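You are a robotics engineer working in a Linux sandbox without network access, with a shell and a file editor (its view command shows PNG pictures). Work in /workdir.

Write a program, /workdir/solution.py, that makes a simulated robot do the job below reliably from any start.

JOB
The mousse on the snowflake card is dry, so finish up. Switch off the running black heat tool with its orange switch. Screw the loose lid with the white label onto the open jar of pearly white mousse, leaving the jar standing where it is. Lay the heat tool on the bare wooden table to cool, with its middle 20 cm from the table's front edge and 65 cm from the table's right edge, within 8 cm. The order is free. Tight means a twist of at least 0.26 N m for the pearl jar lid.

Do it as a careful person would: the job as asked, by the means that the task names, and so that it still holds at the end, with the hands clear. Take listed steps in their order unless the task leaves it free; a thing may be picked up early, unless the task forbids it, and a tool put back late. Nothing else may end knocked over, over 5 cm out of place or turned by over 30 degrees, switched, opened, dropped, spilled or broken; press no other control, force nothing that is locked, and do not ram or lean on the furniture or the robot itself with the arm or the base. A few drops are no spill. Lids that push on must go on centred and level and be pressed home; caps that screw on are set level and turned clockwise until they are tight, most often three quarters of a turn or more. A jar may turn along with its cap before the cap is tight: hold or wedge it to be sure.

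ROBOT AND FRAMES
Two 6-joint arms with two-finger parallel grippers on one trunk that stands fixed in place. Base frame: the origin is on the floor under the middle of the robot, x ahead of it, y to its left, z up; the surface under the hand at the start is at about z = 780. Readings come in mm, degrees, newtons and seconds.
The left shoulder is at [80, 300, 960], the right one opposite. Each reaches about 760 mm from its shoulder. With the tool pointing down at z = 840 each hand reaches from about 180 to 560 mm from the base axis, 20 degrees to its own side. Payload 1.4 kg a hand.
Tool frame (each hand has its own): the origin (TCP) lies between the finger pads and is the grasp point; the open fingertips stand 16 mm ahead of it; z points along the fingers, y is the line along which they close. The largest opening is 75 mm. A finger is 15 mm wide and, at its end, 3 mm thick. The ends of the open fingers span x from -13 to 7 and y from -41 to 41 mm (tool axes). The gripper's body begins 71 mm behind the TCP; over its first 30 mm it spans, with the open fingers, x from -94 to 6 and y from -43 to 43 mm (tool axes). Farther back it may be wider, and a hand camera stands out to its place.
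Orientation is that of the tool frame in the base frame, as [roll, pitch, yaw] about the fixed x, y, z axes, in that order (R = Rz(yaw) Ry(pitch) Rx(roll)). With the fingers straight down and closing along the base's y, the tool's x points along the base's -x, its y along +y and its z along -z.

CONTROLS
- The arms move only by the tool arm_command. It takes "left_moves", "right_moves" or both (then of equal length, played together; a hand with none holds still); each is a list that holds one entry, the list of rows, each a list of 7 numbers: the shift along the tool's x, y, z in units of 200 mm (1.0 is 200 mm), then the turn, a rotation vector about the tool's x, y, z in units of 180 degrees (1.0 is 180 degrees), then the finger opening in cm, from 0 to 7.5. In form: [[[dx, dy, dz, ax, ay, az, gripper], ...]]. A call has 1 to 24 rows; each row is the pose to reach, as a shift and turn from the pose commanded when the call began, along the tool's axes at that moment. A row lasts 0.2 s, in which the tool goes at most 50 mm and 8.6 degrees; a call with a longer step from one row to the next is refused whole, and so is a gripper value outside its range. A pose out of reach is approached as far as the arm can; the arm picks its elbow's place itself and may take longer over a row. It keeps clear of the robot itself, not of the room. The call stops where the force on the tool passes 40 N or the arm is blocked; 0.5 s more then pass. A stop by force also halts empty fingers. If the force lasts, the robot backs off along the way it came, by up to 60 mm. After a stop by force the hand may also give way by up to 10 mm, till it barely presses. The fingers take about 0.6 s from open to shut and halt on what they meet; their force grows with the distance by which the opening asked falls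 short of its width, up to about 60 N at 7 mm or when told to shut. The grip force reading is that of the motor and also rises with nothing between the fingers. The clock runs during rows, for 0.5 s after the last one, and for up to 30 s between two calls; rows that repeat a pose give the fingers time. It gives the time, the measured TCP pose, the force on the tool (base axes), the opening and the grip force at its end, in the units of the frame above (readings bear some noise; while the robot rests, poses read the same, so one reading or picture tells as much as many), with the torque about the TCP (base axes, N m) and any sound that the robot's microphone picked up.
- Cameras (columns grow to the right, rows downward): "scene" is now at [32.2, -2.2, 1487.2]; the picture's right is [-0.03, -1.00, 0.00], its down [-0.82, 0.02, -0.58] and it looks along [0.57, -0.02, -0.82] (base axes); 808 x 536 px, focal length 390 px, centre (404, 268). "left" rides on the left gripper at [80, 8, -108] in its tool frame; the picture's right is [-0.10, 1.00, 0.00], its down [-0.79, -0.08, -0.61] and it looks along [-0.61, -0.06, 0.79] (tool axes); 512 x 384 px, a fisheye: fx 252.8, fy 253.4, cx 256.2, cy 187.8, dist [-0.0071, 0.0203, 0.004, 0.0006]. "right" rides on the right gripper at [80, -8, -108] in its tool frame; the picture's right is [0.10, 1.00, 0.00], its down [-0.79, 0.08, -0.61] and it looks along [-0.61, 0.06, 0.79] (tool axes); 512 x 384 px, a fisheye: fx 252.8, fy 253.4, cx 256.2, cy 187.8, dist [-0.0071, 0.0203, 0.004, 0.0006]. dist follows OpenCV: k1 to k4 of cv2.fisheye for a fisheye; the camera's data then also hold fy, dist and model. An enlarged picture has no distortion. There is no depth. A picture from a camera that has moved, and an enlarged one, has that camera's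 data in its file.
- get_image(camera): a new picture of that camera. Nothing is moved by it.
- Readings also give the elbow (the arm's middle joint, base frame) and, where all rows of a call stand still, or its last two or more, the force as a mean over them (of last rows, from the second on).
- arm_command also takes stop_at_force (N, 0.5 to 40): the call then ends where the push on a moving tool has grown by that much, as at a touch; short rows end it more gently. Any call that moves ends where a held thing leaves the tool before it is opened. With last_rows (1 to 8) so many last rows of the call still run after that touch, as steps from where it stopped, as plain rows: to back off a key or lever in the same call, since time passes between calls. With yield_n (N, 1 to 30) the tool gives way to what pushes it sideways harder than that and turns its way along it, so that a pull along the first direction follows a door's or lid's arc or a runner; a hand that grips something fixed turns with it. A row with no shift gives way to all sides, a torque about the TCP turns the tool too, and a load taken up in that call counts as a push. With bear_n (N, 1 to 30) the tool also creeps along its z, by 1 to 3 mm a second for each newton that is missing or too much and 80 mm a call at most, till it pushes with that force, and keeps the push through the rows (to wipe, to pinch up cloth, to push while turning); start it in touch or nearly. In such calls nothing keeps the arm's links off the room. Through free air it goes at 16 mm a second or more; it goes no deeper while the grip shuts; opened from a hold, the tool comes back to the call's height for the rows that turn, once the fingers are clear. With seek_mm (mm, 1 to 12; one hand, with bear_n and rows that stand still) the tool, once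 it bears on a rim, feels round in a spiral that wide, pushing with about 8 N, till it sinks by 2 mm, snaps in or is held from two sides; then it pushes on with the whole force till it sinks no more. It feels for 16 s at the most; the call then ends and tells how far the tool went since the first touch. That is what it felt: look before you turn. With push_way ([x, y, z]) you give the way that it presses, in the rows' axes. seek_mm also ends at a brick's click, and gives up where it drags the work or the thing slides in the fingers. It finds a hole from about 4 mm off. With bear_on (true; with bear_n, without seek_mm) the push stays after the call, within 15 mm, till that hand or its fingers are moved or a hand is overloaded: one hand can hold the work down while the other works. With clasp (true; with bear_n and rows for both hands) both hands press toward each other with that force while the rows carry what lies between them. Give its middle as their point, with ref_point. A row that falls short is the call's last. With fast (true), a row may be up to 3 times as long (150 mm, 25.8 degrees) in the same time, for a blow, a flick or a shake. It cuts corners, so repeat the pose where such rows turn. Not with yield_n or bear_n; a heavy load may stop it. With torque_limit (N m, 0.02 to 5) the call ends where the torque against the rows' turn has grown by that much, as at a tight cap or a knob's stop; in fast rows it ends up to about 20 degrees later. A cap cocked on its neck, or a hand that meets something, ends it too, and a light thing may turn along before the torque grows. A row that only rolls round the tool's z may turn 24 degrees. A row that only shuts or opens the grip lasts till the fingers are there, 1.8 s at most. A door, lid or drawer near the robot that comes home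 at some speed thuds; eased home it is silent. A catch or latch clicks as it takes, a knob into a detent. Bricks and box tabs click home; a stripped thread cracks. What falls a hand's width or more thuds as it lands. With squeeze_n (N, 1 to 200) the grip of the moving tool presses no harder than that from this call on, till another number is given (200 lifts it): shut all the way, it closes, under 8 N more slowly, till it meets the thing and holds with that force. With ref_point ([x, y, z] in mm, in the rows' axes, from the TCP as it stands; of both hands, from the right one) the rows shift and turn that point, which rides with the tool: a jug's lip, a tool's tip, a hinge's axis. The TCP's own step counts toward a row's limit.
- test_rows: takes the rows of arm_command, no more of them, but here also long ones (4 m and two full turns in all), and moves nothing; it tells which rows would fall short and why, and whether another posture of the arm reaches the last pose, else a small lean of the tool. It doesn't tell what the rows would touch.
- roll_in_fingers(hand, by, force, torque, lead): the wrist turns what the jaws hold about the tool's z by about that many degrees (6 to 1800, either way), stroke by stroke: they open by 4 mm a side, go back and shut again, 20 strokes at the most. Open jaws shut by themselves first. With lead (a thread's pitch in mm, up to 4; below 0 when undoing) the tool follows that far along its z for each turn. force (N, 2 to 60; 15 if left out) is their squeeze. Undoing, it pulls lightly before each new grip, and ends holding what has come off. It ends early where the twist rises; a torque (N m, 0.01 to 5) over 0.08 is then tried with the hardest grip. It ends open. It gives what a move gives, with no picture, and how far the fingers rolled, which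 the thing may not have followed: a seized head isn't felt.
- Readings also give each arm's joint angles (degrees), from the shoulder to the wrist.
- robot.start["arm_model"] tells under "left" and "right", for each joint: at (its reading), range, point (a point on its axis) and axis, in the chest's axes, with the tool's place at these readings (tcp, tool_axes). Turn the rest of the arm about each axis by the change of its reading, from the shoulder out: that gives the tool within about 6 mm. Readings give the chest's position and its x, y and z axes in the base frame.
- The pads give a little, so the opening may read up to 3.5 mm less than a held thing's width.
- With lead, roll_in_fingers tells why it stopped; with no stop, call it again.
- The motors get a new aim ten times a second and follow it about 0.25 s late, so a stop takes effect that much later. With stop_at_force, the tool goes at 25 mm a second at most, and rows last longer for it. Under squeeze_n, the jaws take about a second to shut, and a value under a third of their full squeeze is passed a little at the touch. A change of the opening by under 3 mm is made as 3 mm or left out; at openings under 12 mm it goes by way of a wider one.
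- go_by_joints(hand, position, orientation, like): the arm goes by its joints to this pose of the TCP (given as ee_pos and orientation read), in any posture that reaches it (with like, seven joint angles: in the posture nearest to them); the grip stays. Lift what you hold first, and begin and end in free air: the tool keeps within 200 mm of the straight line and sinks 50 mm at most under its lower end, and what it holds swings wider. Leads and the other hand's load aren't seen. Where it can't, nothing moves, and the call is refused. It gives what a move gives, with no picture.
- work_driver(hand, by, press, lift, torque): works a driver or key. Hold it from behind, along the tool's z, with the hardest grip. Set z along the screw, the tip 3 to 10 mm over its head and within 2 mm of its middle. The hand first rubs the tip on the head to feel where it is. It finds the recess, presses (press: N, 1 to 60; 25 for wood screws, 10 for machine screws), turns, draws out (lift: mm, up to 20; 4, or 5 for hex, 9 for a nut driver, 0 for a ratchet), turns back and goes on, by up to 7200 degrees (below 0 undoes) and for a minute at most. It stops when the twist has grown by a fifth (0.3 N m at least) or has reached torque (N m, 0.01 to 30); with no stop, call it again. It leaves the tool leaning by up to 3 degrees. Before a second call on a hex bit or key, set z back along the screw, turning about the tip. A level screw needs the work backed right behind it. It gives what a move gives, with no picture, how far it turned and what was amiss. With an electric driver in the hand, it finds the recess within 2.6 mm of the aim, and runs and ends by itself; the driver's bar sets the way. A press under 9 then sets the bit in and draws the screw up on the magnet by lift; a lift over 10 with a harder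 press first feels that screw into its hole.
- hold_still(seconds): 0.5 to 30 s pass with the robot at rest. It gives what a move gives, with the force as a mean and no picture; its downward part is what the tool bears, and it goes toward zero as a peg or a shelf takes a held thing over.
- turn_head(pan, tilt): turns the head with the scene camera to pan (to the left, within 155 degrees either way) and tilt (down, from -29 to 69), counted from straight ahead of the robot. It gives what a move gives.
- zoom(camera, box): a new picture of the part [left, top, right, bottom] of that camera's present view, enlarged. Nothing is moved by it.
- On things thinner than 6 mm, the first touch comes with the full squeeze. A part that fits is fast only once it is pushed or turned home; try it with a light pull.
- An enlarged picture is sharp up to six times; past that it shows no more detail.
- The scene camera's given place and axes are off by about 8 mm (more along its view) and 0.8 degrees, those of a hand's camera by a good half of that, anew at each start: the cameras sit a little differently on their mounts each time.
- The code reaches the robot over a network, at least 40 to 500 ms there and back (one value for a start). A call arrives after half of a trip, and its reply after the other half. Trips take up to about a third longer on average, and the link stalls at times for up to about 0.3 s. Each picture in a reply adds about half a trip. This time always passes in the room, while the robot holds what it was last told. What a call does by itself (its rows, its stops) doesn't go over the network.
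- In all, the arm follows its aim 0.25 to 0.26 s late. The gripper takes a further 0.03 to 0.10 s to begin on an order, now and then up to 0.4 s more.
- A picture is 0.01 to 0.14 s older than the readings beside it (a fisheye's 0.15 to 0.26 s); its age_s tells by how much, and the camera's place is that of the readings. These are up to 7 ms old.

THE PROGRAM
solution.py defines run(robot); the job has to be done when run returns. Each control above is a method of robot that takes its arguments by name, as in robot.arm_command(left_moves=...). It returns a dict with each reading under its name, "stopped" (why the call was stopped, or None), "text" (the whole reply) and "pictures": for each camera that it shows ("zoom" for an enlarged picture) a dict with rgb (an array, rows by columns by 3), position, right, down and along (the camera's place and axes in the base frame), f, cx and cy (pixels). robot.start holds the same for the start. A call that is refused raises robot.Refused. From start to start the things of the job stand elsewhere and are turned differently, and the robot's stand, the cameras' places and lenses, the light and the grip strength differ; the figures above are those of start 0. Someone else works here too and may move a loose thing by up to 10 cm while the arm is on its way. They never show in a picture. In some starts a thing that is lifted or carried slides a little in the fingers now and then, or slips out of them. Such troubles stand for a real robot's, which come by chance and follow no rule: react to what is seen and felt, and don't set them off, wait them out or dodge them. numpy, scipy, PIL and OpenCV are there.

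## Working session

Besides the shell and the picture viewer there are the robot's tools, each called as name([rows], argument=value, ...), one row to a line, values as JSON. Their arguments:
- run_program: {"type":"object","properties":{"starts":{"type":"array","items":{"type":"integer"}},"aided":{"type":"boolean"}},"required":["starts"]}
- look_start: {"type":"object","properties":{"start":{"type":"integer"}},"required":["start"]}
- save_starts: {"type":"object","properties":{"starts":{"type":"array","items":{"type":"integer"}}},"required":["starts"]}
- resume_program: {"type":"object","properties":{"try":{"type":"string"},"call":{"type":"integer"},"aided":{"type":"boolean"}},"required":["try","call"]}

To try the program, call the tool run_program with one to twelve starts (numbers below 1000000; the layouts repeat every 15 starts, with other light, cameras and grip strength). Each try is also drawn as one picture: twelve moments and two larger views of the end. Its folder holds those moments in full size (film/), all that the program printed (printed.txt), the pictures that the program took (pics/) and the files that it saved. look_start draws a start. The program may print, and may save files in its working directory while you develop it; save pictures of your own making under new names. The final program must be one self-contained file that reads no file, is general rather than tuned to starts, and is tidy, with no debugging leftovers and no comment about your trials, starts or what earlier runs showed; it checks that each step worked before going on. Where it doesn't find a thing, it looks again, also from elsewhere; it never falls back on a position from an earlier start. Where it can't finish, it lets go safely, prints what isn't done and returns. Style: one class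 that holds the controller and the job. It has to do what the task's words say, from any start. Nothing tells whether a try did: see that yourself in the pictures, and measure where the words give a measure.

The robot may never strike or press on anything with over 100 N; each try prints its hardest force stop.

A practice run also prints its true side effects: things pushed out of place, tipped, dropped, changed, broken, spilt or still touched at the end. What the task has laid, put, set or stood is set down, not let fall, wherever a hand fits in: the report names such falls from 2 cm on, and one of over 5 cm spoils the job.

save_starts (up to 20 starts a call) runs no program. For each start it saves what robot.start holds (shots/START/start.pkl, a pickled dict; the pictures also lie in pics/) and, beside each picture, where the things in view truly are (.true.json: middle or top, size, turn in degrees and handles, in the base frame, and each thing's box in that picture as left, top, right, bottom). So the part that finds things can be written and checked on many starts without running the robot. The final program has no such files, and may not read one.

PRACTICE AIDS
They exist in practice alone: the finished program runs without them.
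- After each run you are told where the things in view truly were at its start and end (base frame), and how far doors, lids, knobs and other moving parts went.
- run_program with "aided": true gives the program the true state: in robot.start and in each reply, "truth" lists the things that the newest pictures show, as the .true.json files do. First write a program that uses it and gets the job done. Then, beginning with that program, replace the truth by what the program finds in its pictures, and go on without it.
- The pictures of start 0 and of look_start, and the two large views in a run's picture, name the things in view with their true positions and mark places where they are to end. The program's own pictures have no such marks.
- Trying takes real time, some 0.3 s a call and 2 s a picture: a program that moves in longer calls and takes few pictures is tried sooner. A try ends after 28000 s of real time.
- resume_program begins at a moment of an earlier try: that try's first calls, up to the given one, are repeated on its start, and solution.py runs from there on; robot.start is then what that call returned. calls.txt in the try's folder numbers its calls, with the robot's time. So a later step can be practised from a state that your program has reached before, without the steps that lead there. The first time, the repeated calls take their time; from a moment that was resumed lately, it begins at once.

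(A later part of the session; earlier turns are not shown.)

View /workdir/pics/m.png

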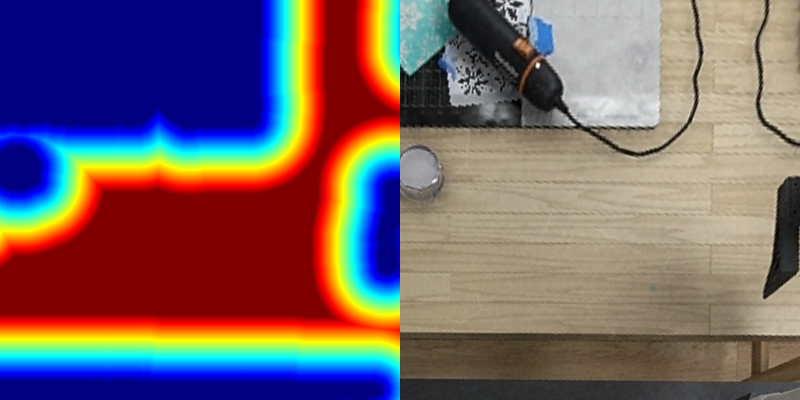

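```bash
cd /workdir && ls -la . src dev && cat src/00_head.py src/01_const.py src/02_vision.py
```

```text
.:
total 76
drwxr-xr-x  9 agent agent  4096 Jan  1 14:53 .
drwxr-xr-x 22 root  root   4096 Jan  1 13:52 ..
drwxr-xr-x  2 agent agent  4096 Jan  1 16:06 __pycache__
drwxr-xr-x  2 agent agent  4096 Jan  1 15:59 dev
drwxr-xr-x  2 agent agent  4096 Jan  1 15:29 pics
drwxr-xr-x 19 agent agent  4096 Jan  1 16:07 runs
drwxr-xr-x 17 agent agent  4096 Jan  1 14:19 shots
-rw-r--r--  1 agent agent 39101 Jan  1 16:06 solution.py
drwxr-xr-x  2 agent agent  4096 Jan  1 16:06 src
drwxr-xr-x  3 agent agent  4096 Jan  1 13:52 start0

dev:
total 76
drwxr-xr-x 2 agent agent 4096 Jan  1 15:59 .
drwxr-xr-x 9 agent agent 4096 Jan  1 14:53 ..
-rw-r--r-- 1 agent agent 2345 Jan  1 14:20 base.py
-rw-r--r-- 1 agent agent 2352 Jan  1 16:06 dbg.py
-rw-r--r-- 1 agent agent 1369 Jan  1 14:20 e1.py
-rw-r--r-- 1 agent agent 1330 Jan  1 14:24 e2.py
-rw-r--r-- 1 agent agent 1577 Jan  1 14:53 e3.py
-rw-r--r-- 1 agent agent 1853 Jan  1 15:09 e4.py
-rw-r--r-- 1 agent agent 1447 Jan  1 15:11 e5.py
-rw-r--r-- 1 agent agent 2571 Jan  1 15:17 e6.py
-rw-r--r-- 1 agent agent 3624 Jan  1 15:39 e7.py
-rw-r--r-- 1 agent agent  352 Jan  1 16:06 e8.py
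-rw-r--r-- 1 agent agent 1274 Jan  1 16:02 e9.py
-rw-r--r-- 1 agent agent 1333 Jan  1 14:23 kin.py
-rw-r--r-- 1 agent agent  365 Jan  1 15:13 lib.py
-rwxr-xr-x 1 agent agent  108 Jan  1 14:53 mk.sh
-rw-r--r-- 1 agent agent  786 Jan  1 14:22 mont.py
-rw-r--r-- 1 agent agent  516 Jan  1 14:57 show.py
-rw-r--r-- 1 agent agent 3012 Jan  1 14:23 vis.py

src:
total 60
drwxr-xr-x 2 agent agent 4096 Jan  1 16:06 .
drwxr-xr-x 9 agent agent 4096 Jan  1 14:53 ..
-rw-r--r-- 1 agent agent 2740 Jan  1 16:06 00_head.py
-rw-r--r-- 1 agent agent  964 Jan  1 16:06 01_const.py
-rw-r--r-- 1 agent agent 6216 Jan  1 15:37 02_vision.py
-rw-r--r-- 1 agent agent 4967 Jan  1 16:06 03_tool.py
-rw-r--r-- 1 agent agent 3424 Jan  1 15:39 04_scene.py
-rw-r--r-- 1 agent agent 8299 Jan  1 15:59 10_arm.py
-rw-r--r-- 1 agent agent 3210 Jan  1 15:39 20_cal.py
-rw-r--r-- 1 agent agent 6577 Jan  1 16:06 30_tool.py
"""Switch off the heat tool, screw the lid onto the mousse jar and lay the heat tool down to cool.

Lengths are in mm and angles in degrees. A pose is a position and a rotation matrix in the base frame.
"""
import itertools
from typing import NamedTuple

import cv2
import numpy as np
from scipy.ndimage import distance_transform_edt, gaussian_filter, gaussian_filter1d, map_coordinates
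from scipy.optimize import least_squares
from scipy.spatial.transform import Rotation

X, Y, Z = np.eye(3)
TABLE_Z = 780.0
OPEN = 7.5
JOINTS = [0, 1, 3, 4, 5, 6]
DEAD_BAND = np.array([0.15, 0.6, 0.3, 0.15, 0.18, 0.25])


def unit(v):
    return v / np.linalg.norm(v, axis=-1, keepdims=True)


def turn(axis, degrees):
    return Rotation.from_rotvec(np.asarray(axis, float) * degrees, degrees=True).as_matrix()


def rotvec(R):
    return Rotation.from_matrix(R).as_rotvec(degrees=True)


def heading(v):
    return np.degrees(np.arctan2(v[1], v[0]))


def pointing(yaw, lean=0.0):
    """Fingers down, closing across the heading yaw, their tips leaning out along it."""
    return turn(Z, yaw) @ turn(Y, -lean) @ np.diag([-1.0, 1.0, -1.0])


def tilting(start, end):
    """The least turn that takes one direction to another."""
    return Rotation.align_vectors([end], [start])[0].as_matrix()


def angle_between(a, b):
    return np.degrees(np.arccos(np.clip(unit(a) @ unit(b), -1, 1)))


def camera_axes(pic):
    return Rotation.from_matrix(np.array([pic["right"], pic["down"], pic["along"]]).T).as_matrix()


def project(pic, points):
    """Pixels of points in the base frame."""
    c = (np.asarray(points, float) - pic["position"]) @ camera_axes(pic)
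    xy = c[..., :2] / np.maximum(c[..., 2:], 1e-3)
    if pic.get("model") == "fisheye":
        r = np.linalg.norm(xy, axis=-1, keepdims=True) + 1e-9
        angle = np.arctan(r)
        xy = xy / r * angle * np.polyval([*pic["dist"][::-1], 1.0], angle ** 2)
    return xy * [pic["f"], pic.get("fy", pic["f"])] + [pic["cx"], pic["cy"]]


def rays(pic, pixels):
    """Directions of pixels of a picture without distortion."""
    xy = (np.asarray(pixels, float) - [pic["cx"], pic["cy"]]) / pic["f"]
    return np.concatenate([xy, np.ones_like(xy[..., :1])], -1) @ camera_axes(pic).T


def on_plane(pic, pixels, point, normal=Z):
    d = rays(pic, pixels)
    eye = np.asarray(pic["position"], float)
    return eye + d * (((point - eye) @ normal) / (d @ normal))[..., None]


def sample(image, pixels):
    return map_coordinates(image, [pixels[..., 1] - 0.5, pixels[..., 0] - 0.5], order=1, mode="nearest")



def on_side(hand, point):
    """A point of the robot's left side, or its mirror image for the right hand."""
    return np.array(point, float) * [1, 1 if hand == "left" else -1, 1]
TIP = np.array([6.5, 0.0, 16.0])
PAD = np.array([0.0, 0.0, 11.0])
LID_RADIUS, LID_HEIGHT, LABEL_RADIUS = 36.5, 13.5, 29.2
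LID_LEAN = 12.0
JAR_HEIGHT = 30.0
LABEL_ZONES = [(25.7, 28.9, 1.0), (30.1, 34.2, -1.0)]
MOUSSE_ZONES = [(0.0, 30.0, 1.0), (33.0, 40.0, -1.0)]
RIM_ZONES = [(29.0, 30.2, -0.55), (30.2, 31.8, 1.0), (31.8, 32.8, -0.45)]

STIFFNESS = np.array([80.0, 80.0, 80.0, 10.0, 10.0, 10.0])


TOOL_RADIUS, RING_RADIUS, RING_WIDTH = 26.0, 25.3, 5.0
TOOL_MIDDLE, TOOL_LENGTH = np.array([57.0, 0.0, 0.0]), 244.0
PIVOT, ROCKER, ROCKER_ON = np.array([21.8, 0.0, 27.0]), np.array([12.8, 6.7, 3.7]), 14.0
LAMP = np.array([-8.1, 0.0, 25.5])
ROCKER_TOP = np.array([21.8, 0.0, 32.5])
FINGER_END = np.array([1.0, 0.0, 16.0])
WAIST = np.array([27.0, 0.0, 0.0])
GOAL_FROM_CORNER = np.array([200.0, 650.0, 0.0])
PARKED = np.array([270.0, 400.0, 900.0])
RUN_PUSH, TIGHT_PUSH = 18.0, 35.5
TOOL_GIRTHS = np.array([8.0, 22.0, 26.0, 26.0, 26.0, 26.0, 26.0, 26.0, 25.0, 13.0])

def flat_view(pic, origin, u, v, us, vs):
    """The picture resampled on a plane: rows run along u, columns along v."""
    pixels = project(pic, origin + us[:, None, None] * u + vs[None, :, None] * v).astype(np.float32) - 0.5
    return cv2.remap(pic["rgb"], pixels[..., 0], pixels[..., 1], cv2.INTER_LINEAR).astype(np.float32)


def edge_place(profile, places):
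    """Where a profile falls most steeply, to a fraction of a step."""
    slope = -gaussian_filter1d(profile, 1.5, order=1, mode="nearest")
    weight = np.clip(slope - 0.5 * slope.max(), 0, None)
    return weight @ places / (weight.sum() + 1e-9)


def find_fingertip(pic, p, R, side, opening):
    """The inner front corner of a fingertip as it appears in the tool's frame, or None."""
    step = 0.125
    xs, ys = np.arange(-20, 30, step), np.arange(-18, 22, step)
    flat = flat_view(pic, p + R @ [TIP[0], side * opening / 2, TIP[2]], R[:, 0], side * R[:, 1], xs, ys)[..., 0]
    x, y = np.meshgrid(np.arange(-8, 4, step), np.arange(-4, 11, step), indexing="ij")
    finger = (x < 0) & (y > 0) & (y < 3.5 - 0.7 * x)
    fit = cv2.matchTemplate(flat, (~finger).astype(np.float32), cv2.TM_CCOEFF_NORMED)
    i, k = np.array(np.unravel_index(fit.argmax(), fit.shape)) + [64, 32]
    if fit.max() < 0.85:
        return None
    across = edge_place(flat[i - 56:i - 16, k - 16:k + 16].mean(0), ys[k - 16:k + 16])
    ahead = edge_place(-flat[i - 16:i + 16, k + 14:k + 22].mean(1), xs[i - 16:i + 16])
    return TIP + [ahead, side * (across + opening / 2), 0.0]


def circle_axes(normal):
    a = unit(np.cross(Y, normal))
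    return a, np.cross(normal, a)


def level_view(pic, near, normal, reach, step):
    """The logarithm of a square flat view round a point, so that contrasts don't depend on the light."""
    grid = np.arange(-int(reach / step), int(reach / step) + 1) * step
    return np.log(flat_view(pic, near, *circle_axes(normal), grid, grid) + 10)


def best_ring(pic, image, near, normal, step, zones, depths=(0.0,), shown=None):
    """Search a level view for a ring pattern; zones holds inner radius, outer radius and weight.

    The pattern is tried as it would look at these depths behind the view's plane, and only where shown
    is true of its points. Gives the best contrast and the centre that goes with it.
    """
    eye, (a, b) = np.asarray(pic["position"], float), circle_axes(normal)
    half = int(1.2 * zones[-1][1] / step)
    i, k = np.mgrid[-half:half + 1, -half:half + 1] * step
    used = True if shown is None else shown(near + i[..., None] * a + k[..., None] * b)
    found = []
    for depth in depths:
        scale = 1 + depth / ((eye - near) @ normal)
        r = np.hypot(i, k) * scale
        rings = [(used & (r > inner) & (r < outer), weight) for inner, outer, weight in zones]
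        pattern = sum(ring * weight / max(ring.sum(), 1) for ring, weight in rings)
        fit = cv2.matchTemplate(image, pattern.astype(np.float32), cv2.TM_CCORR)
        along, across = (np.array(np.unravel_index(fit.argmax(), fit.shape)) - len(fit) // 2) * step
        found.append((fit.max(), eye + (near + along * a + across * b - eye) * scale))
    return max(found, key=lambda entry: entry[0])


def fit_label(pic, centre, normal):
    """Refine centre and normal of the lid's round label from its outline; None where it doesn't fit."""
    grey = gaussian_filter(pic["rgb"].astype(np.float32).mean(2), 0.8)
    angles = np.linspace(0, 2 * np.pi, 240, endpoint=False)[:, None]
    for span in (3.0, 2.0, 1.0):
        a, b = circle_axes(normal)
        spokes, radii = np.cos(angles) * a + np.sin(angles) * b, LABEL_RADIUS + np.linspace(-span, span, 61)
        values = sample(grey, project(pic, centre + spokes[:, None] * radii[:, None]))
        slope = -gaussian_filter1d(values, 2, axis=1, order=1, mode="nearest")
        peak, at = slope.max(1), slope.argmax(1)
        weight = np.clip(slope - 0.5 * peak[:, None], 0, None) * (np.abs(np.arange(61) - at[:, None]) < 15)
        clear = (peak > 0.35 * np.percentile(peak, 80)) & (at > 2) & (at < 58)
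        if clear.mean() < 0.4:
            return None
        pixels = project(pic, centre + spokes * (weight @ radii / (weight.sum(1) + 1e-9))[:, None])[clear]

        def tilted(x):
            return unit(normal + (x[3] * a + x[4] * b) / 30)

        def misfit(x):
            return np.linalg.norm(on_plane(pic, pixels, x[:3], tilted(x)) - x[:3], axis=1) - LABEL_RADIUS

        fit = least_squares(misfit, np.r_[centre, 0, 0], loss="cauchy", f_scale=0.1)
        centre, normal = fit.x[:3], tilted(fit.x)
    return (centre, normal) if np.sum(np.abs(fit.fun) < 0.25) > 0.55 * len(angles) else None


def find_label(pic, near, normal=Z):
    """Centre and normal of the lid's label, which is expected near a point; or None."""
    for reach in (52, 70, 100):
        flat = whiteness(level_view(pic, near, normal, reach, 0.5))
        contrast, centre = best_ring(pic, flat, near, normal, 0.5, LABEL_ZONES, np.arange(-20, 21, 4))
        found = fit_label(pic, centre, normal) if contrast > 0.25 else None
        if found is not None:
            return found
    return None


def whiteness(flat):
    return flat.min(2)


def greyness(flat):
    """How far the colours of a level view depart from wood toward grey."""
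    blue = flat[..., 2] - flat[..., :2].mean(2)
    return (blue - np.percentile(blue, 15)).clip(0, 0.28)


def find_rim(pic, near, normal=Z, shown=None):
    """Centre of the jar's mouth, which is expected near a point; or None.

    With shown, only that part of the rim is used and its height is taken as known.
    """
    if shown is None:
        contrast, near = best_ring(pic, greyness(level_view(pic, near, normal, 100, 1.0)), near, normal, 1.0,
                                   MOUSSE_ZONES)
        if contrast < 0.08:
            return None
    flat = level_view(pic, near, normal, 48, 0.25)[..., 2]
    flat = np.minimum(flat, np.percentile(flat, 99))
    depths = np.arange(-14, 14.5, 0.7) if shown is None else [0.0]
    contrast, centre = best_ring(pic, flat, near, normal, 0.25, RIM_ZONES, depths, shown)
    print("   rim contrast", round(float(contrast), 3))
    return centre if contrast > 0.06 else None
```

```bash
cd /workdir && cat src/03_tool.py src/04_scene.py
```

```text
class HeatTool(NamedTuple):
    """The heat tool as seen: centre and axes (x to the nozzle, z to the rocker) of its orange ring."""
    centre: np.ndarray
    frame: np.ndarray
    rocker_angle: float
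    running: bool

    def at(self, point):
        return self.centre + self.frame @ point


def heat_tool_candidates(pic):
    """Places in a wide picture where something orange lies on something black, the likeliest first."""
    xs, ys, height = np.arange(200.0, 900, 2), np.arange(-600.0, 600, 2), TABLE_Z + 2 * TOOL_RADIUS + 8
    flat = flat_view(pic, height * Z, X, Y, xs, ys)
    red, green, blue = np.moveaxis(np.log(flat + 10), -1, 0)
    colour = gaussian_filter(np.minimum(red - green, 2 * (green - blue)).clip(0, 0.7), 2.5)
    round_about = gaussian_filter(np.log(flat.max(2) + 10), 9)
    return peaks(colour * (np.percentile(round_about, 90) - round_about).clip(0, 1.0), xs, ys, height, 4)


def orange_outlines(pic):
    """The outlines of the orange patches of a picture, in pixels."""
    rgb = gaussian_filter(pic["rgb"].astype(np.float32), (0.8, 0.8, 0))
    red, green, blue = np.moveaxis(np.log(rgb + 10), -1, 0)
    strength = (rgb[..., 0] - rgb[..., 2]) * ((red - green > 0.34) & (red - blue > 0.7))
    mask = strength > np.maximum(0.4 * cv2.dilate(strength, np.ones((7, 7))), 12)
    mask = cv2.resize(mask.astype(np.float32), None, fx=2, fy=2) > 0.45
    outlines = cv2.findContours(mask.astype(np.uint8), cv2.RETR_EXTERNAL, cv2.CHAIN_APPROX_NONE)[0]
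    return [(line[::len(line) // 200 + 1, 0] + 0.5) / 2 for line in outlines if cv2.contourArea(line) > 200]


def distances_to_lines(points, starts, ends):
    step, offset = ends - starts, points[:, None] - starts
    along = ((offset * step).sum(2) / ((step ** 2).sum(1) + 1e-9)).clip(0, 1)
    return np.linalg.norm(offset - along[..., None] * step, axis=2).min(1)


def fit_heat_tool(pic, ring, rocker, centre, yaw, doubt):
    """Fit the heat tool to the outlines of its ring and rocker; the height of centre is known within doubt."""
    eye, angles = np.asarray(pic["position"], float), np.radians(np.arange(-180, 181, 6))
    spokes = np.stack([0 * angles, np.sin(angles), np.cos(angles)], 1)
    scale = np.linalg.norm(eye - centre) / pic["f"]

    def pose(x):
        return x[:3], turn(Z, x[3]) @ turn(Y, x[4]) @ turn(X, x[5])

    def misfit(x, soft):
        (c, R), tipped = pose(x), turn(Y, x[6])
        facing = (spokes[:-1] + spokes[1:]) @ R.T @ (eye - c) > 2 * RING_RADIUS - 16
        edges = np.array([project(pic, c + (RING_RADIUS * spokes + s * RING_WIDTH / 2 * X) @ R.T) for s in (1, -1)])
        top = ROCKER * [[1, 1, 1], [1, -1, 1], [-1, -1, 1], [-1, 1, 1]] @ tipped.T
        box = project(pic, c + (PIVOT + np.vstack([top, top - np.outer(top[:, 2] - 1, tipped @ Z)])) @ R.T)
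        hull = box[cv2.convexHull(box.astype(np.float32), returnPoints=False)[:, 0]]
        off = np.r_[distances_to_lines(ring, np.vstack(edges[:, :-1][:, facing]), np.vstack(edges[:, 1:][:, facing])),
                    distances_to_lines(rocker, hull, np.roll(hull, 1, 0))] * scale
        priors = (c[2] - centre[2]) / doubt, x[4] / 2, x[5] / 10, x[6] / ROCKER_ON - 0.5
        return np.r_[np.sqrt(np.log1p((off / soft) ** 2)), priors]

    x = np.r_[centre, yaw, 0, 0, ROCKER_ON / 2]
    for soft in (6.0, 1.5, 0.5):
        x = least_squares(misfit, x, args=(soft,), max_nfev=30).x
    close = misfit(x, 0.9)[:-4] < 0.83
    if min(close[:len(ring)].mean(), close[len(ring):].mean()) < 0.55:
        return None
    return HeatTool(*pose(x), x[6], lamp_lit(pic, *pose(x)))


def find_heat_tool(pic, height, doubt):
    """The heat tool, whose axis is expected at this height within doubt; or None."""
    outlines = orange_outlines(pic)
    shapes = [on_plane(pic, outline, (height + PIVOT[2] + 2) * Z) for outline in outlines]
    sizes = [sorted(cv2.minAreaRect(shape[:, :2].astype(np.float32))[1]) for shape in shapes]
    for i, k in itertools.permutations(range(len(outlines)), 2):
        middle = shapes[i].mean(0)
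        gaps = np.linalg.norm(shapes[k] - middle, axis=1)
        if 8 < sizes[i][0] < 28 and 14 < sizes[i][1] < 60 and sizes[k][1] > 28 and 7 < gaps.min() < 42:
            ahead = unit(middle - shapes[k][gaps < gaps.min() + 3].mean(0))
            centre = middle - PIVOT[0] * ahead - (PIVOT[2] + 2) * Z
            found = fit_heat_tool(pic, outlines[k], outlines[i], centre, heading(ahead), doubt)
            if found is not None:
                return found
    return None


def lamp_lit(pic, centre, frame):
    """Whether the heat tool's pilot lamp shines."""
    grid = np.arange(-4, 4.1, 0.25)
    flat = gaussian_filter(flat_view(pic, centre + frame @ LAMP, frame[:, 0], frame[:, 1], grid, grid)[..., 1], 3)
    return flat.max() > 170


def tool_axis(middle, frame):
    """Points along the heat tool, from its cord to its nozzle."""
    return middle + np.outer(np.linspace(-0.5, 0.5, len(TOOL_GIRTHS)) * TOOL_LENGTH, frame[:, 0])


def peaks(score, xs, ys, height, count):
    """The places of the highest separate peaks of a map."""
    places = []
    for _ in range(count):
        i, k = np.unravel_index(score.argmax(), score.shape)
        places.append(np.array([xs[i], ys[k], height]))
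        score = np.where(np.hypot(xs[:, None] - xs[i], ys - ys[k]) < 55, -np.inf, score)
    return places


def disc_candidates(pic, height, measure, inner, outer):
    """Places in a wide picture where measure is higher within inner than all round at outer, the likeliest first."""
    xs, ys = np.arange(130.0, 720, 2), np.arange(-500.0, 500, 2)
    image = measure(np.log(flat_view(pic, height * Z, X, Y, xs, ys) + 10))
    i, k = np.mgrid[-25:26, -25:26] * 2.0
    r, sector = np.hypot(i, k), np.floor(np.arctan2(k, i) / np.pi * 4) % 8

    def mean_over(area):
        return cv2.filter2D(image, -1, (area / area.sum()).astype(np.float32))

    steps = [mean_over((sector == n) & (r < inner)) - mean_over((sector == n) & (np.abs(r - outer) < 3))
             for n in range(8)]
    return peaks(np.sort(steps, 0)[:5].mean(0), xs, ys, height, 4)


def find_table_corner(pic):
    """The table's front right corner and the table's axes (away from the robot, to the left, up), or None."""
    step, found = 4.0, []
    us, vs = np.arange(0.0, 1150, step), np.arange(-1250.0, 0, step)
    for yaw in range(-15, 16):
        axes = turn(Z, yaw)
        flat = np.log(flat_view(pic, TABLE_Z * Z, axes[:, 0], axes[:, 1], us, vs) + 10)
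        off = flat - np.median(flat[(us > 280) & (us < 420)][:, vs > -220], axis=(0, 1))
        wood = np.exp(-(off[..., 1].clip(None, 0) / 0.35) ** 2 - ((off[..., 0] - off[..., 2]) / 0.16) ** 2)
        front = gaussian_filter1d(wood, 1.5, axis=0, order=1).clip(0)[:, vs > -750].mean(1) * (us < 400)
        right = gaussian_filter1d(wood, 1.5, axis=1, order=1).clip(0)[us > us[front.argmax()]].mean(0) * (vs < -450)
        corner = axes @ [us[front.argmax()], vs[right.argmax()], TABLE_Z]
        found.append((front.max() + right.max(), min(front.max(), right.max()), corner, axes))
    _, weakest, corner, axes = max(found, key=lambda entry: entry[0])
    print("   table", round(float(_), 3), round(float(weakest), 3))
    return (corner, axes) if weakest > 0.025 else None


def clearance_map(pic, middle, ignored):
    """A function that tells how far points near middle lie from anything but bare wood and thin cord.

    What hides the table within a tool's radius of the ignored points doesn't count.
    """
    step = 2.0
    grid = np.arange(-360, 361, step)

    def cells(points):
        return ((points - middle)[..., 1::-1] - grid[0]) / step

    flat = np.log(gaussian_filter(flat_view(pic, middle, X, Y, grid, grid), (1, 1, 0)) + 10)
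    warmth, near = flat[..., 0] - flat[..., 2], np.abs(grid) < 120
    taken = (warmth < np.percentile(warmth[near][:, near], 70) - 0.2).astype(np.uint8)
    hidden = np.zeros_like(taken)
    cv2.polylines(hidden, [cells(on_plane(pic, project(pic, ignored), middle)).astype(np.int32)], False, 1,
                  int(2 * (TOOL_RADIUS + 10) / step))
    taken = taken[tuple(distance_transform_edt(hidden, return_distances=False, return_indices=True))]
    taken = cv2.morphologyEx(taken, cv2.MORPH_OPEN, cv2.getStructuringElement(cv2.MORPH_ELLIPSE, (9, 9)))
    room = distance_transform_edt(1 - taken) * step
    return lambda points: sample(room, cells(points) + 0.5)
```

```bash
cd /workdir && cat src/10_arm.py src/20_cal.py src/30_tool.py
```

```text
class Unfinished(Exception):
    """A step of the job could not be done."""


class Mishap(Exception):
    """Something went amiss that calls for a fresh look and another go."""


class CraftJob:
    def __init__(self, robot):
        self.robot = robot
        self.state = dict(robot.start)
        self.views = dict(robot.start["pictures"])
        self.chain = {hand: self.read_chain(hand) for hand in ("left", "right")}
        self.slack = {hand: np.zeros(6) for hand in self.chain}
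        self.grip = {hand: OPEN for hand in self.chain}
        self.aim = {hand: self.joints(hand) for hand in self.chain}
        self.mounts = {hand: self.read_mount(hand) for hand in self.chain}
        self.calibrated = set()
        self.hand, self.lean, self.yaw = "left", LID_LEAN, 0.0
        self.top, self.up, self.hold = None, Z, None

    # ---------------------------------------------------------------- kinematics

    def read_chain(self, hand):
        model, chest = self.state["arm_model"][hand], np.array(self.state["chest position"])
        chain = {key: np.array(model[key], float)[JOINTS] for key in ("at", "range", "point", "axis")}
        chain.update(point=chain["point"] + chest, axis=unit(chain["axis"]), tcp=np.array(model["tcp"]) + chest,
                     tool=Rotation.from_matrix(np.array(model["tool_axes"]).T).as_matrix())
        return chain

    def read_mount(self, hand):
        (p, R), pic = self.pose(hand), self.views[hand]
        return (pic["position"] - p) @ R, R.T @ camera_axes(pic)

    def forward(self, hand, q):
        """Tool pose and Jacobian at these joint angles."""
        chain, R, t, axes, points = self.chain[hand], np.eye(3), np.zeros(3), [], []
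        for axis, point, angle in zip(chain["axis"], chain["point"], np.radians(q - chain["at"])):
            axes.append(R @ axis)
            points.append(R @ point + t)
            step = cv2.Rodrigues(axis * angle)[0]
            t, R = t + R @ (point - step @ point), R @ step
        p = R @ chain["tcp"] + t
        return p, R @ chain["tool"], np.vstack([np.cross(axes, p - np.array(points)).T, 200 * np.array(axes).T])

    def inverse(self, hand, p, R, q):
        """Joint angles near q for this pose, and by how much they miss it."""
        for _ in range(40):
            p_now, R_now, J = self.forward(hand, q)
            error = np.r_[p - p_now, 200 * np.radians(rotvec(R @ R_now.T))]
            if np.linalg.norm(error) < 0.01:
                break
            step = np.degrees(np.linalg.solve(J.T @ J + 4 * np.eye(6), J.T @ error))
            q = q + step / max(1.0, np.abs(step).max() / 15)
        return q, np.linalg.norm(error)

    def reaches(self, hand, p, R, elbow=28.0):
        chain = self.chain[hand]
        q, miss = self.inverse(hand, p, R, chain["at"])
        inside = np.all((q > chain["range"][:, 0] + 4) & (q < chain["range"][:, 1] - 4))
        return miss < 0.5 and inside and q[2] > elbow

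    def pose(self, hand):
        return (np.array(self.state[hand + "_ee_pos"], float),
                Rotation.from_euler("xyz", self.state[hand + "_orientation"], degrees=True).as_matrix())

    def joints(self, hand):
        return self.inverse(hand, *self.pose(hand), np.array(self.state[hand + "_joint angles"])[JOINTS])[0]

    def width(self, hand):
        return self.state[hand + "_grip_width"]

    def force(self, hand):
        return np.array(self.state.get(hand + "_mean force", self.state[hand + "_wrist_force"]), float)

    def azimuth(self, hand, point):
        """The heading of a point from the axis round which the arm swings."""
        return heading(point - self.chain[hand]["point"][0])

    # ---------------------------------------------------------------- motion

    def take(self, reply):
        self.state = {**{key: value for key, value in self.state.items() if "mean force" not in key}, **reply}
        return reply

    def send(self, hand, steps, **options):
        """One call. Each step is a shift in mm and a turn in degrees, in the tool's axes."""
        rows = [[*(np.asarray(shift) / 200).tolist(), *(np.asarray(angle) / 180).tolist(), float(self.grip[hand])]
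                for shift, angle in steps]
        return self.take(self.robot.arm_command(**{hand + "_moves": [rows]}, **options))

    def steer(self, hand, start, aims, rest, **options):
        """Send the joints' aims on from start through aims; a stop is a mishap."""
        p0, R0, _ = self.forward(hand, start)
        steps = [((p - p0) @ R0, rotvec(R0.T @ R)) for p, R, _ in (self.forward(hand, aim) for aim in aims)]
        stopped = self.send(hand, steps + steps[-1:] * rest, **options)["stopped"]
        self.aim[hand] = self.joints(hand) if stopped else aims[-1]
        self.slack[hand] = np.clip(self.aim[hand] - self.joints(hand), -DEAD_BAND, DEAD_BAND)
        if stopped:
            raise Mishap(f"the {hand} hand was stopped: {stopped}")

    def follow(self, hand, poses, **options):
        """Lead the tool through poses, aiming each joint ahead by its dead band."""
        for first in range(0, len(poses), 22):
            q, slack, aims = self.joints(hand), self.slack[hand], []
            start = q + slack
            for p, R in poses[first:first + 22]:
                ahead = self.inverse(hand, p, R, q)[0]
                q, slack = ahead, np.clip(slack + 12 * (ahead - q), -DEAD_BAND, DEAD_BAND)
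                aims.append(q + slack)
            self.steer(hand, start, aims, 1, **options)

    def bear(self, hand, poses, forces, point):
        """Lead the tool through poses while a point of it exerts these forces, by aiming the soft joints beyond."""
        q, aims = self.joints(hand), []
        for (p, R), force in zip(poses, forces):
            q = self.inverse(hand, p, R, q)[0]
            torques = self.forward(hand, q)[2].T @ np.r_[force, np.cross(R @ point, force) / 200] / 1000
            aims.append(q + np.degrees(torques / STIFFNESS))
        self.steer(hand, self.aim[hand], aims, 3)

    def move(self, hand, p, R=None, pace=25.0, **options):
        """Go straight to a pose, at most pace mm a row."""
        p0, R0 = self.pose(hand)
        angle = np.zeros(3) if R is None else rotvec(R @ R0.T)
        count = int(max(np.linalg.norm(p - p0) / pace, np.linalg.norm(angle) / 6.0)) + 1
        shares = np.arange(1, count + 1) / count
        self.follow(hand, [(p0 + s * (p - p0), turn(angle, s) @ R0) for s in shares], **options)

    def settle(self, hand, p, R, within=1.0, pace=25.0):
        """Go to a pose and correct till the readings agree with it."""
        for _ in range(4):
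            self.move(hand, p, R, pace)
            p_now, R_now = self.pose(hand)
            if np.linalg.norm(p - p_now) < within and np.linalg.norm(rotvec(R @ R_now.T)) < max(within, 0.7):
                break

    def set_grip(self, hand, opening, **options):
        self.grip[hand] = opening
        self.send(hand, [(np.zeros(3), np.zeros(3))] * 2, **options)
        return self.width(hand)

    # ---------------------------------------------------------------- pictures

    def view(self, camera):
        """The data of a camera as it now stands."""
        if camera == "scene":
            return self.views[camera]
        (p, R), (place, axes) = self.pose(camera), self.mounts[camera]
        right, down, along = (R @ axes).T
        return {**self.views[camera], "position": p + R @ place, "right": right, "down": down, "along": along}

    def turn_head(self, pan, tilt):
        self.take(self.robot.turn_head(pan=float(pan), tilt=float(tilt)))
        return self.survey()

    def survey(self):
        self.views["scene"] = self.robot.get_image(camera="scene")["pictures"]["scene"]
        return self.views["scene"]

    def zoom(self, camera, point, radius):
        """An enlarged picture of what lies within radius of a point."""
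        view = self.view(camera)
        rows, columns = view["rgb"].shape[:2]
        half = min(view["f"] * np.arctan(radius / np.linalg.norm(point - view["position"])), rows / 2 - 1)
        u, v = np.clip(project(view, point), half, [columns - half, rows - half])
        box = [int(round(edge)) for edge in (u - half, v - half, u + half, v + half)]
        return self.robot.zoom(camera=camera, box=box)["pictures"]["zoom"]

    def close_up(self, camera, point, radius):
        """An enlarged picture, with the camera's place corrected."""
        return {**self.zoom(camera, point, radius), "position": self.view(camera)["position"]}

    def calibrate(self, hand):
        """Correct the place of a hand's camera by where it sees the fingertips."""
        for spot in ([270, 330, 880], [250, 240, 870], [300, 380, 870], [330, 270, 890]):
            if hand in self.calibrated:
                return
            self.move(hand, on_side(hand, spot), pointing(0))
            p, R = self.pose(hand)
            pic = self.close_up(hand, p + R @ TIP, 62)
            tips = [find_fingertip(pic, p, R, finger, self.width(hand)) for finger in (1, -1)]
            if tips[0] is not None and tips[1] is not None:
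                place, axes = self.mounts[hand]
                corrected = TIP - self.width(hand) / (tips[0][1] - tips[1][1]) * (np.mean(tips, 0) - place)
                if np.linalg.norm(corrected - place) < 20 and abs(tips[0][0] - tips[1][0]) < 2.5:
                    self.mounts[hand] = corrected, axes
                    self.calibrated.add(hand)

    def wide_views(self):
        """Wide pictures of the table, one after the other: from the head, then from the hands."""
        for pan in (0, -25, 25):
            yield "scene", self.turn_head(pan, 55)
        for hand in ("right", "left"):
            self.move(hand, on_side(hand, [380, 170, 1000]), pointing(-25 if hand == "left" else 25, 15))
            yield hand, self.robot.get_image(camera=hand)["pictures"][hand]
            self.park(hand)

    def spot(self, name, candidates, radius, recognise):
        """Enlarge the candidates of one wide view after the other till the thing is recognised."""
        for camera, pic in self.wide_views():
            for place in candidates(pic):
                found = recognise(self.close_up(camera, place, radius), place)
                if found is not None:
                    return found
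        raise Unfinished(f"{name} is not to be seen")

    def park(self, hand):
        """Raise a hand and draw it back to its own side, out of the head camera's way."""
        p, R = self.pose(hand)
        parked = on_side(hand, PARKED)
        if np.linalg.norm(p - parked) > 15:
            if p[2] < 880:
                self.move(hand, p - R[:, 2] * min((885 - p[2]) / -R[2, 2], 110), R, pace=15)
            self.move(hand, parked, pointing(0))

    def set_down(self, hand, most):
        """Lower the hand till what it holds rests on something; False if that isn't within most mm."""
        stalls, floor = 0, self.pose(hand)[0][2] - most
        while stalls < 2:
            p, R = self.pose(hand)
            if p[2] < floor:
                return False
            self.move(hand, p - 6 * Z, R, pace=2.5)
            stalls = stalls + 1 if p[2] - self.pose(hand)[0][2] < 2.5 else 0
        return True

    def let_go(self, hand):
        """Set down whatever a hand holds, open it and park it."""
        if self.grip[hand] == 0 and self.width(hand) > 10:
            self.set_down(hand, 120)
        if self.grip[hand] != OPEN:
            self.set_grip(hand, OPEN)
        self.park(hand)

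    # ---------------------------------------------------------------- the heat tool

    def spot_heat_tool(self):
        return self.spot("the heat tool", heat_tool_candidates, 75,
                         lambda pic, _: find_heat_tool(pic, TABLE_Z + TOOL_RADIUS + 3, 4))

    def handy_yaw(self, point, direction):
        """The heading of a line, taken the way round that suits the right arm at this point."""
        azimuth = self.azimuth("right", point)
        return azimuth + (heading(direction) - azimuth + 90) % 180 - 90

    def waist_pose(self, tool, away):
        """The right hand's pose that straddles the heat tool, leaning as far as reach demands."""
        target = tool.at(WAIST)
        for lean in range(16, 50, 2):
            R = pointing(self.handy_yaw(target, tool.frame[:, 0]), lean)
            if self.reaches("right", target, R, 46):
                return target + away * unit(Z - R[:, 2]), R
        raise Unfinished("the heat tool is out of reach")

    def rocker_pose(self, tool, away):
        """The right hand's pose that has one fingertip flat on each end of the rocker."""
        R = tilting(Z, tool.frame[:, 2]) @ pointing(self.handy_yaw(tool.centre, tool.frame[:, 1]))
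        R = turn(tool.frame[:, 1], -2.0 * np.sign(tool.rocker_angle)) @ R
        p = tool.at(ROCKER_TOP + away * Z) - R @ FINGER_END
        if not self.reaches("right", p, R):
            raise Unfinished("the switch is out of reach")
        return p, R

    def look_at_heat_tool(self, tool):
        for radius in (55, 130):
            found = find_heat_tool(self.close_up("right", tool.at(PIVOT / 2), radius), tool.centre[2], 20)
            if found is not None:
                return found
        raise Mishap("the hand's camera doesn't show the heat tool")

    def home_in(self, tool, pose, distances):
        """Come nearer to a pose at the heat tool by steps, following the tool with the hand's camera."""
        for away in distances:
            for _ in range(3):
                self.settle("right", *pose(tool, away), within=away / 12)
                before, tool = tool, self.look_at_heat_tool(tool)
                if np.linalg.norm(tool.centre - before.centre) < away / 4:
                    break
        return tool

    def level_rocker(self, tool, push):
        """Press the rocker into its middle position; the second fingertip keeps it from going beyond."""
        self.settle("right", *self.rocker_pose(tool, 6), within=1.0, pace=5)
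        p, R = self.rocker_pose(tool, 1.5)
        way = -tool.frame @ turn(Y, 6.0 * np.sign(tool.rocker_angle)) @ Z
        self.bear("right", [(p, R)] * 2, np.outer([1.0, 2.0], way), FINGER_END)
        self.bear("right", [(p, R)] * 5, np.outer(np.linspace(2, push, 6)[1:], way), FINGER_END)
        self.bear("right", [(p, R)] * 5, np.outer(np.linspace(push, 0, 6)[1:], way), FINGER_END)
        self.move("right", *self.rocker_pose(tool, 22), pace=8)

    def switch_off(self):
        """One go at switching the heat tool off; True if it is seen to be off."""
        tool = self.spot_heat_tool()
        if not tool.running:
            return True
        self.calibrate("right")
        self.move("right", *self.rocker_pose(tool, 80))
        self.set_grip("right", 1.4)
        tool = self.home_in(tool, self.rocker_pose, (50,))
        for push in (12, 16, 21, 26, 32):
            tool = self.home_in(tool, self.rocker_pose, (22,))
            if not tool.running:
                break
            self.level_rocker(tool, push)
        self.let_go("right")
        return False

    def find_goal(self):
        """The place on the table where the heat tool's middle belongs."""
        for pan, tilt in ((-45, 48), (-60, 42), (-30, 55)):
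            found = find_table_corner(self.turn_head(pan, tilt))
            if found is not None:
                return found[0] + found[1] @ GOAL_FROM_CORNER
        raise Unfinished("the table's edges are not to be seen")

    def choose_bed(self, goal, room, frame, R):
        """The place near the goal, and the turn of the heat tool, that leave the most bare wood round it."""
        beds = []
        for angle in range(-90, 91, 6):
            turned = turn(Z, angle)
            if all(self.reaches("right", goal + turned @ frame @ (WAIST - TOOL_MIDDLE) + height * Z, turned @ R)
                   for height in (20, 90)):
                for shift in itertools.product((-20, -10, 0, 10, 20), (-20, -10, 0, 10, 20), (0,)):
                    gaps = room(tool_axis(goal + shift, turned @ frame)) - TOOL_GIRTHS
                    cost = np.sum((45 - gaps).clip(0) ** 2) + 0.6 * np.sum(np.square(shift)) + 2 * abs(angle)
                    beds.append((cost, goal + shift, angle))
        if not beds:
            raise Unfinished("the heat tool's place is out of reach")
        return min(beds, key=lambda bed: bed[0])[1:]

    def carry_heat_tool(self, tool, goal, room):
        """Take the heat tool by its waist, carry it low over the table and set it down."""
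        self.move("right", *self.waist_pose(tool, 120))
        tool = self.home_in(tool, self.waist_pose, (85, 45))
        p, R = self.waist_pose(tool, 0)
        bed, angle = self.choose_bed(goal, room, tool.frame, R)
        self.settle("right", p, R, within=2.5, pace=8)
        if abs(self.set_grip("right", 0, squeeze_n=55) - 2 * TOOL_RADIUS + 3) > 7:
            raise Mishap("the fingers missed the heat tool")
        p, R = self.pose("right")
        middle = tool.at(TOOL_MIDDLE)
        self.settle("right", p + 20 * Z, R, within=3, pace=4)
        shift = (bed - middle) * [1, 1, 0]
        shares = np.linspace(0, 1, int(max(np.linalg.norm(shift) / 12, abs(angle) / 3)) + 2)[1:]
        self.follow("right", [(middle + s * shift + 20 * Z + turn(Z, s * angle) @ (p - middle), turn(Z, s * angle) @ R)
                              for s in shares])
        if self.width("right") < 2 * TOOL_RADIUS - 15:
            raise Mishap("the heat tool slipped out of the fingers")
        self.let_go("right")

    def lay_heat_tool(self):
        """One go at laying the heat tool in its place; True if it is seen to lie there."""
        goal = self.find_goal()
        tool = self.spot_heat_tool()
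        axis = tool_axis(tool.at(TOOL_MIDDLE), tool.frame)
        room = clearance_map(self.turn_head(-15, 58), goal, axis)
        if np.linalg.norm((tool.at(TOOL_MIDDLE) - goal)[:2]) < 55 and np.all(room(axis) > TOOL_GIRTHS):
            return True
        self.calibrate("right")
        self.carry_heat_tool(tool, goal, room)
        return False
```

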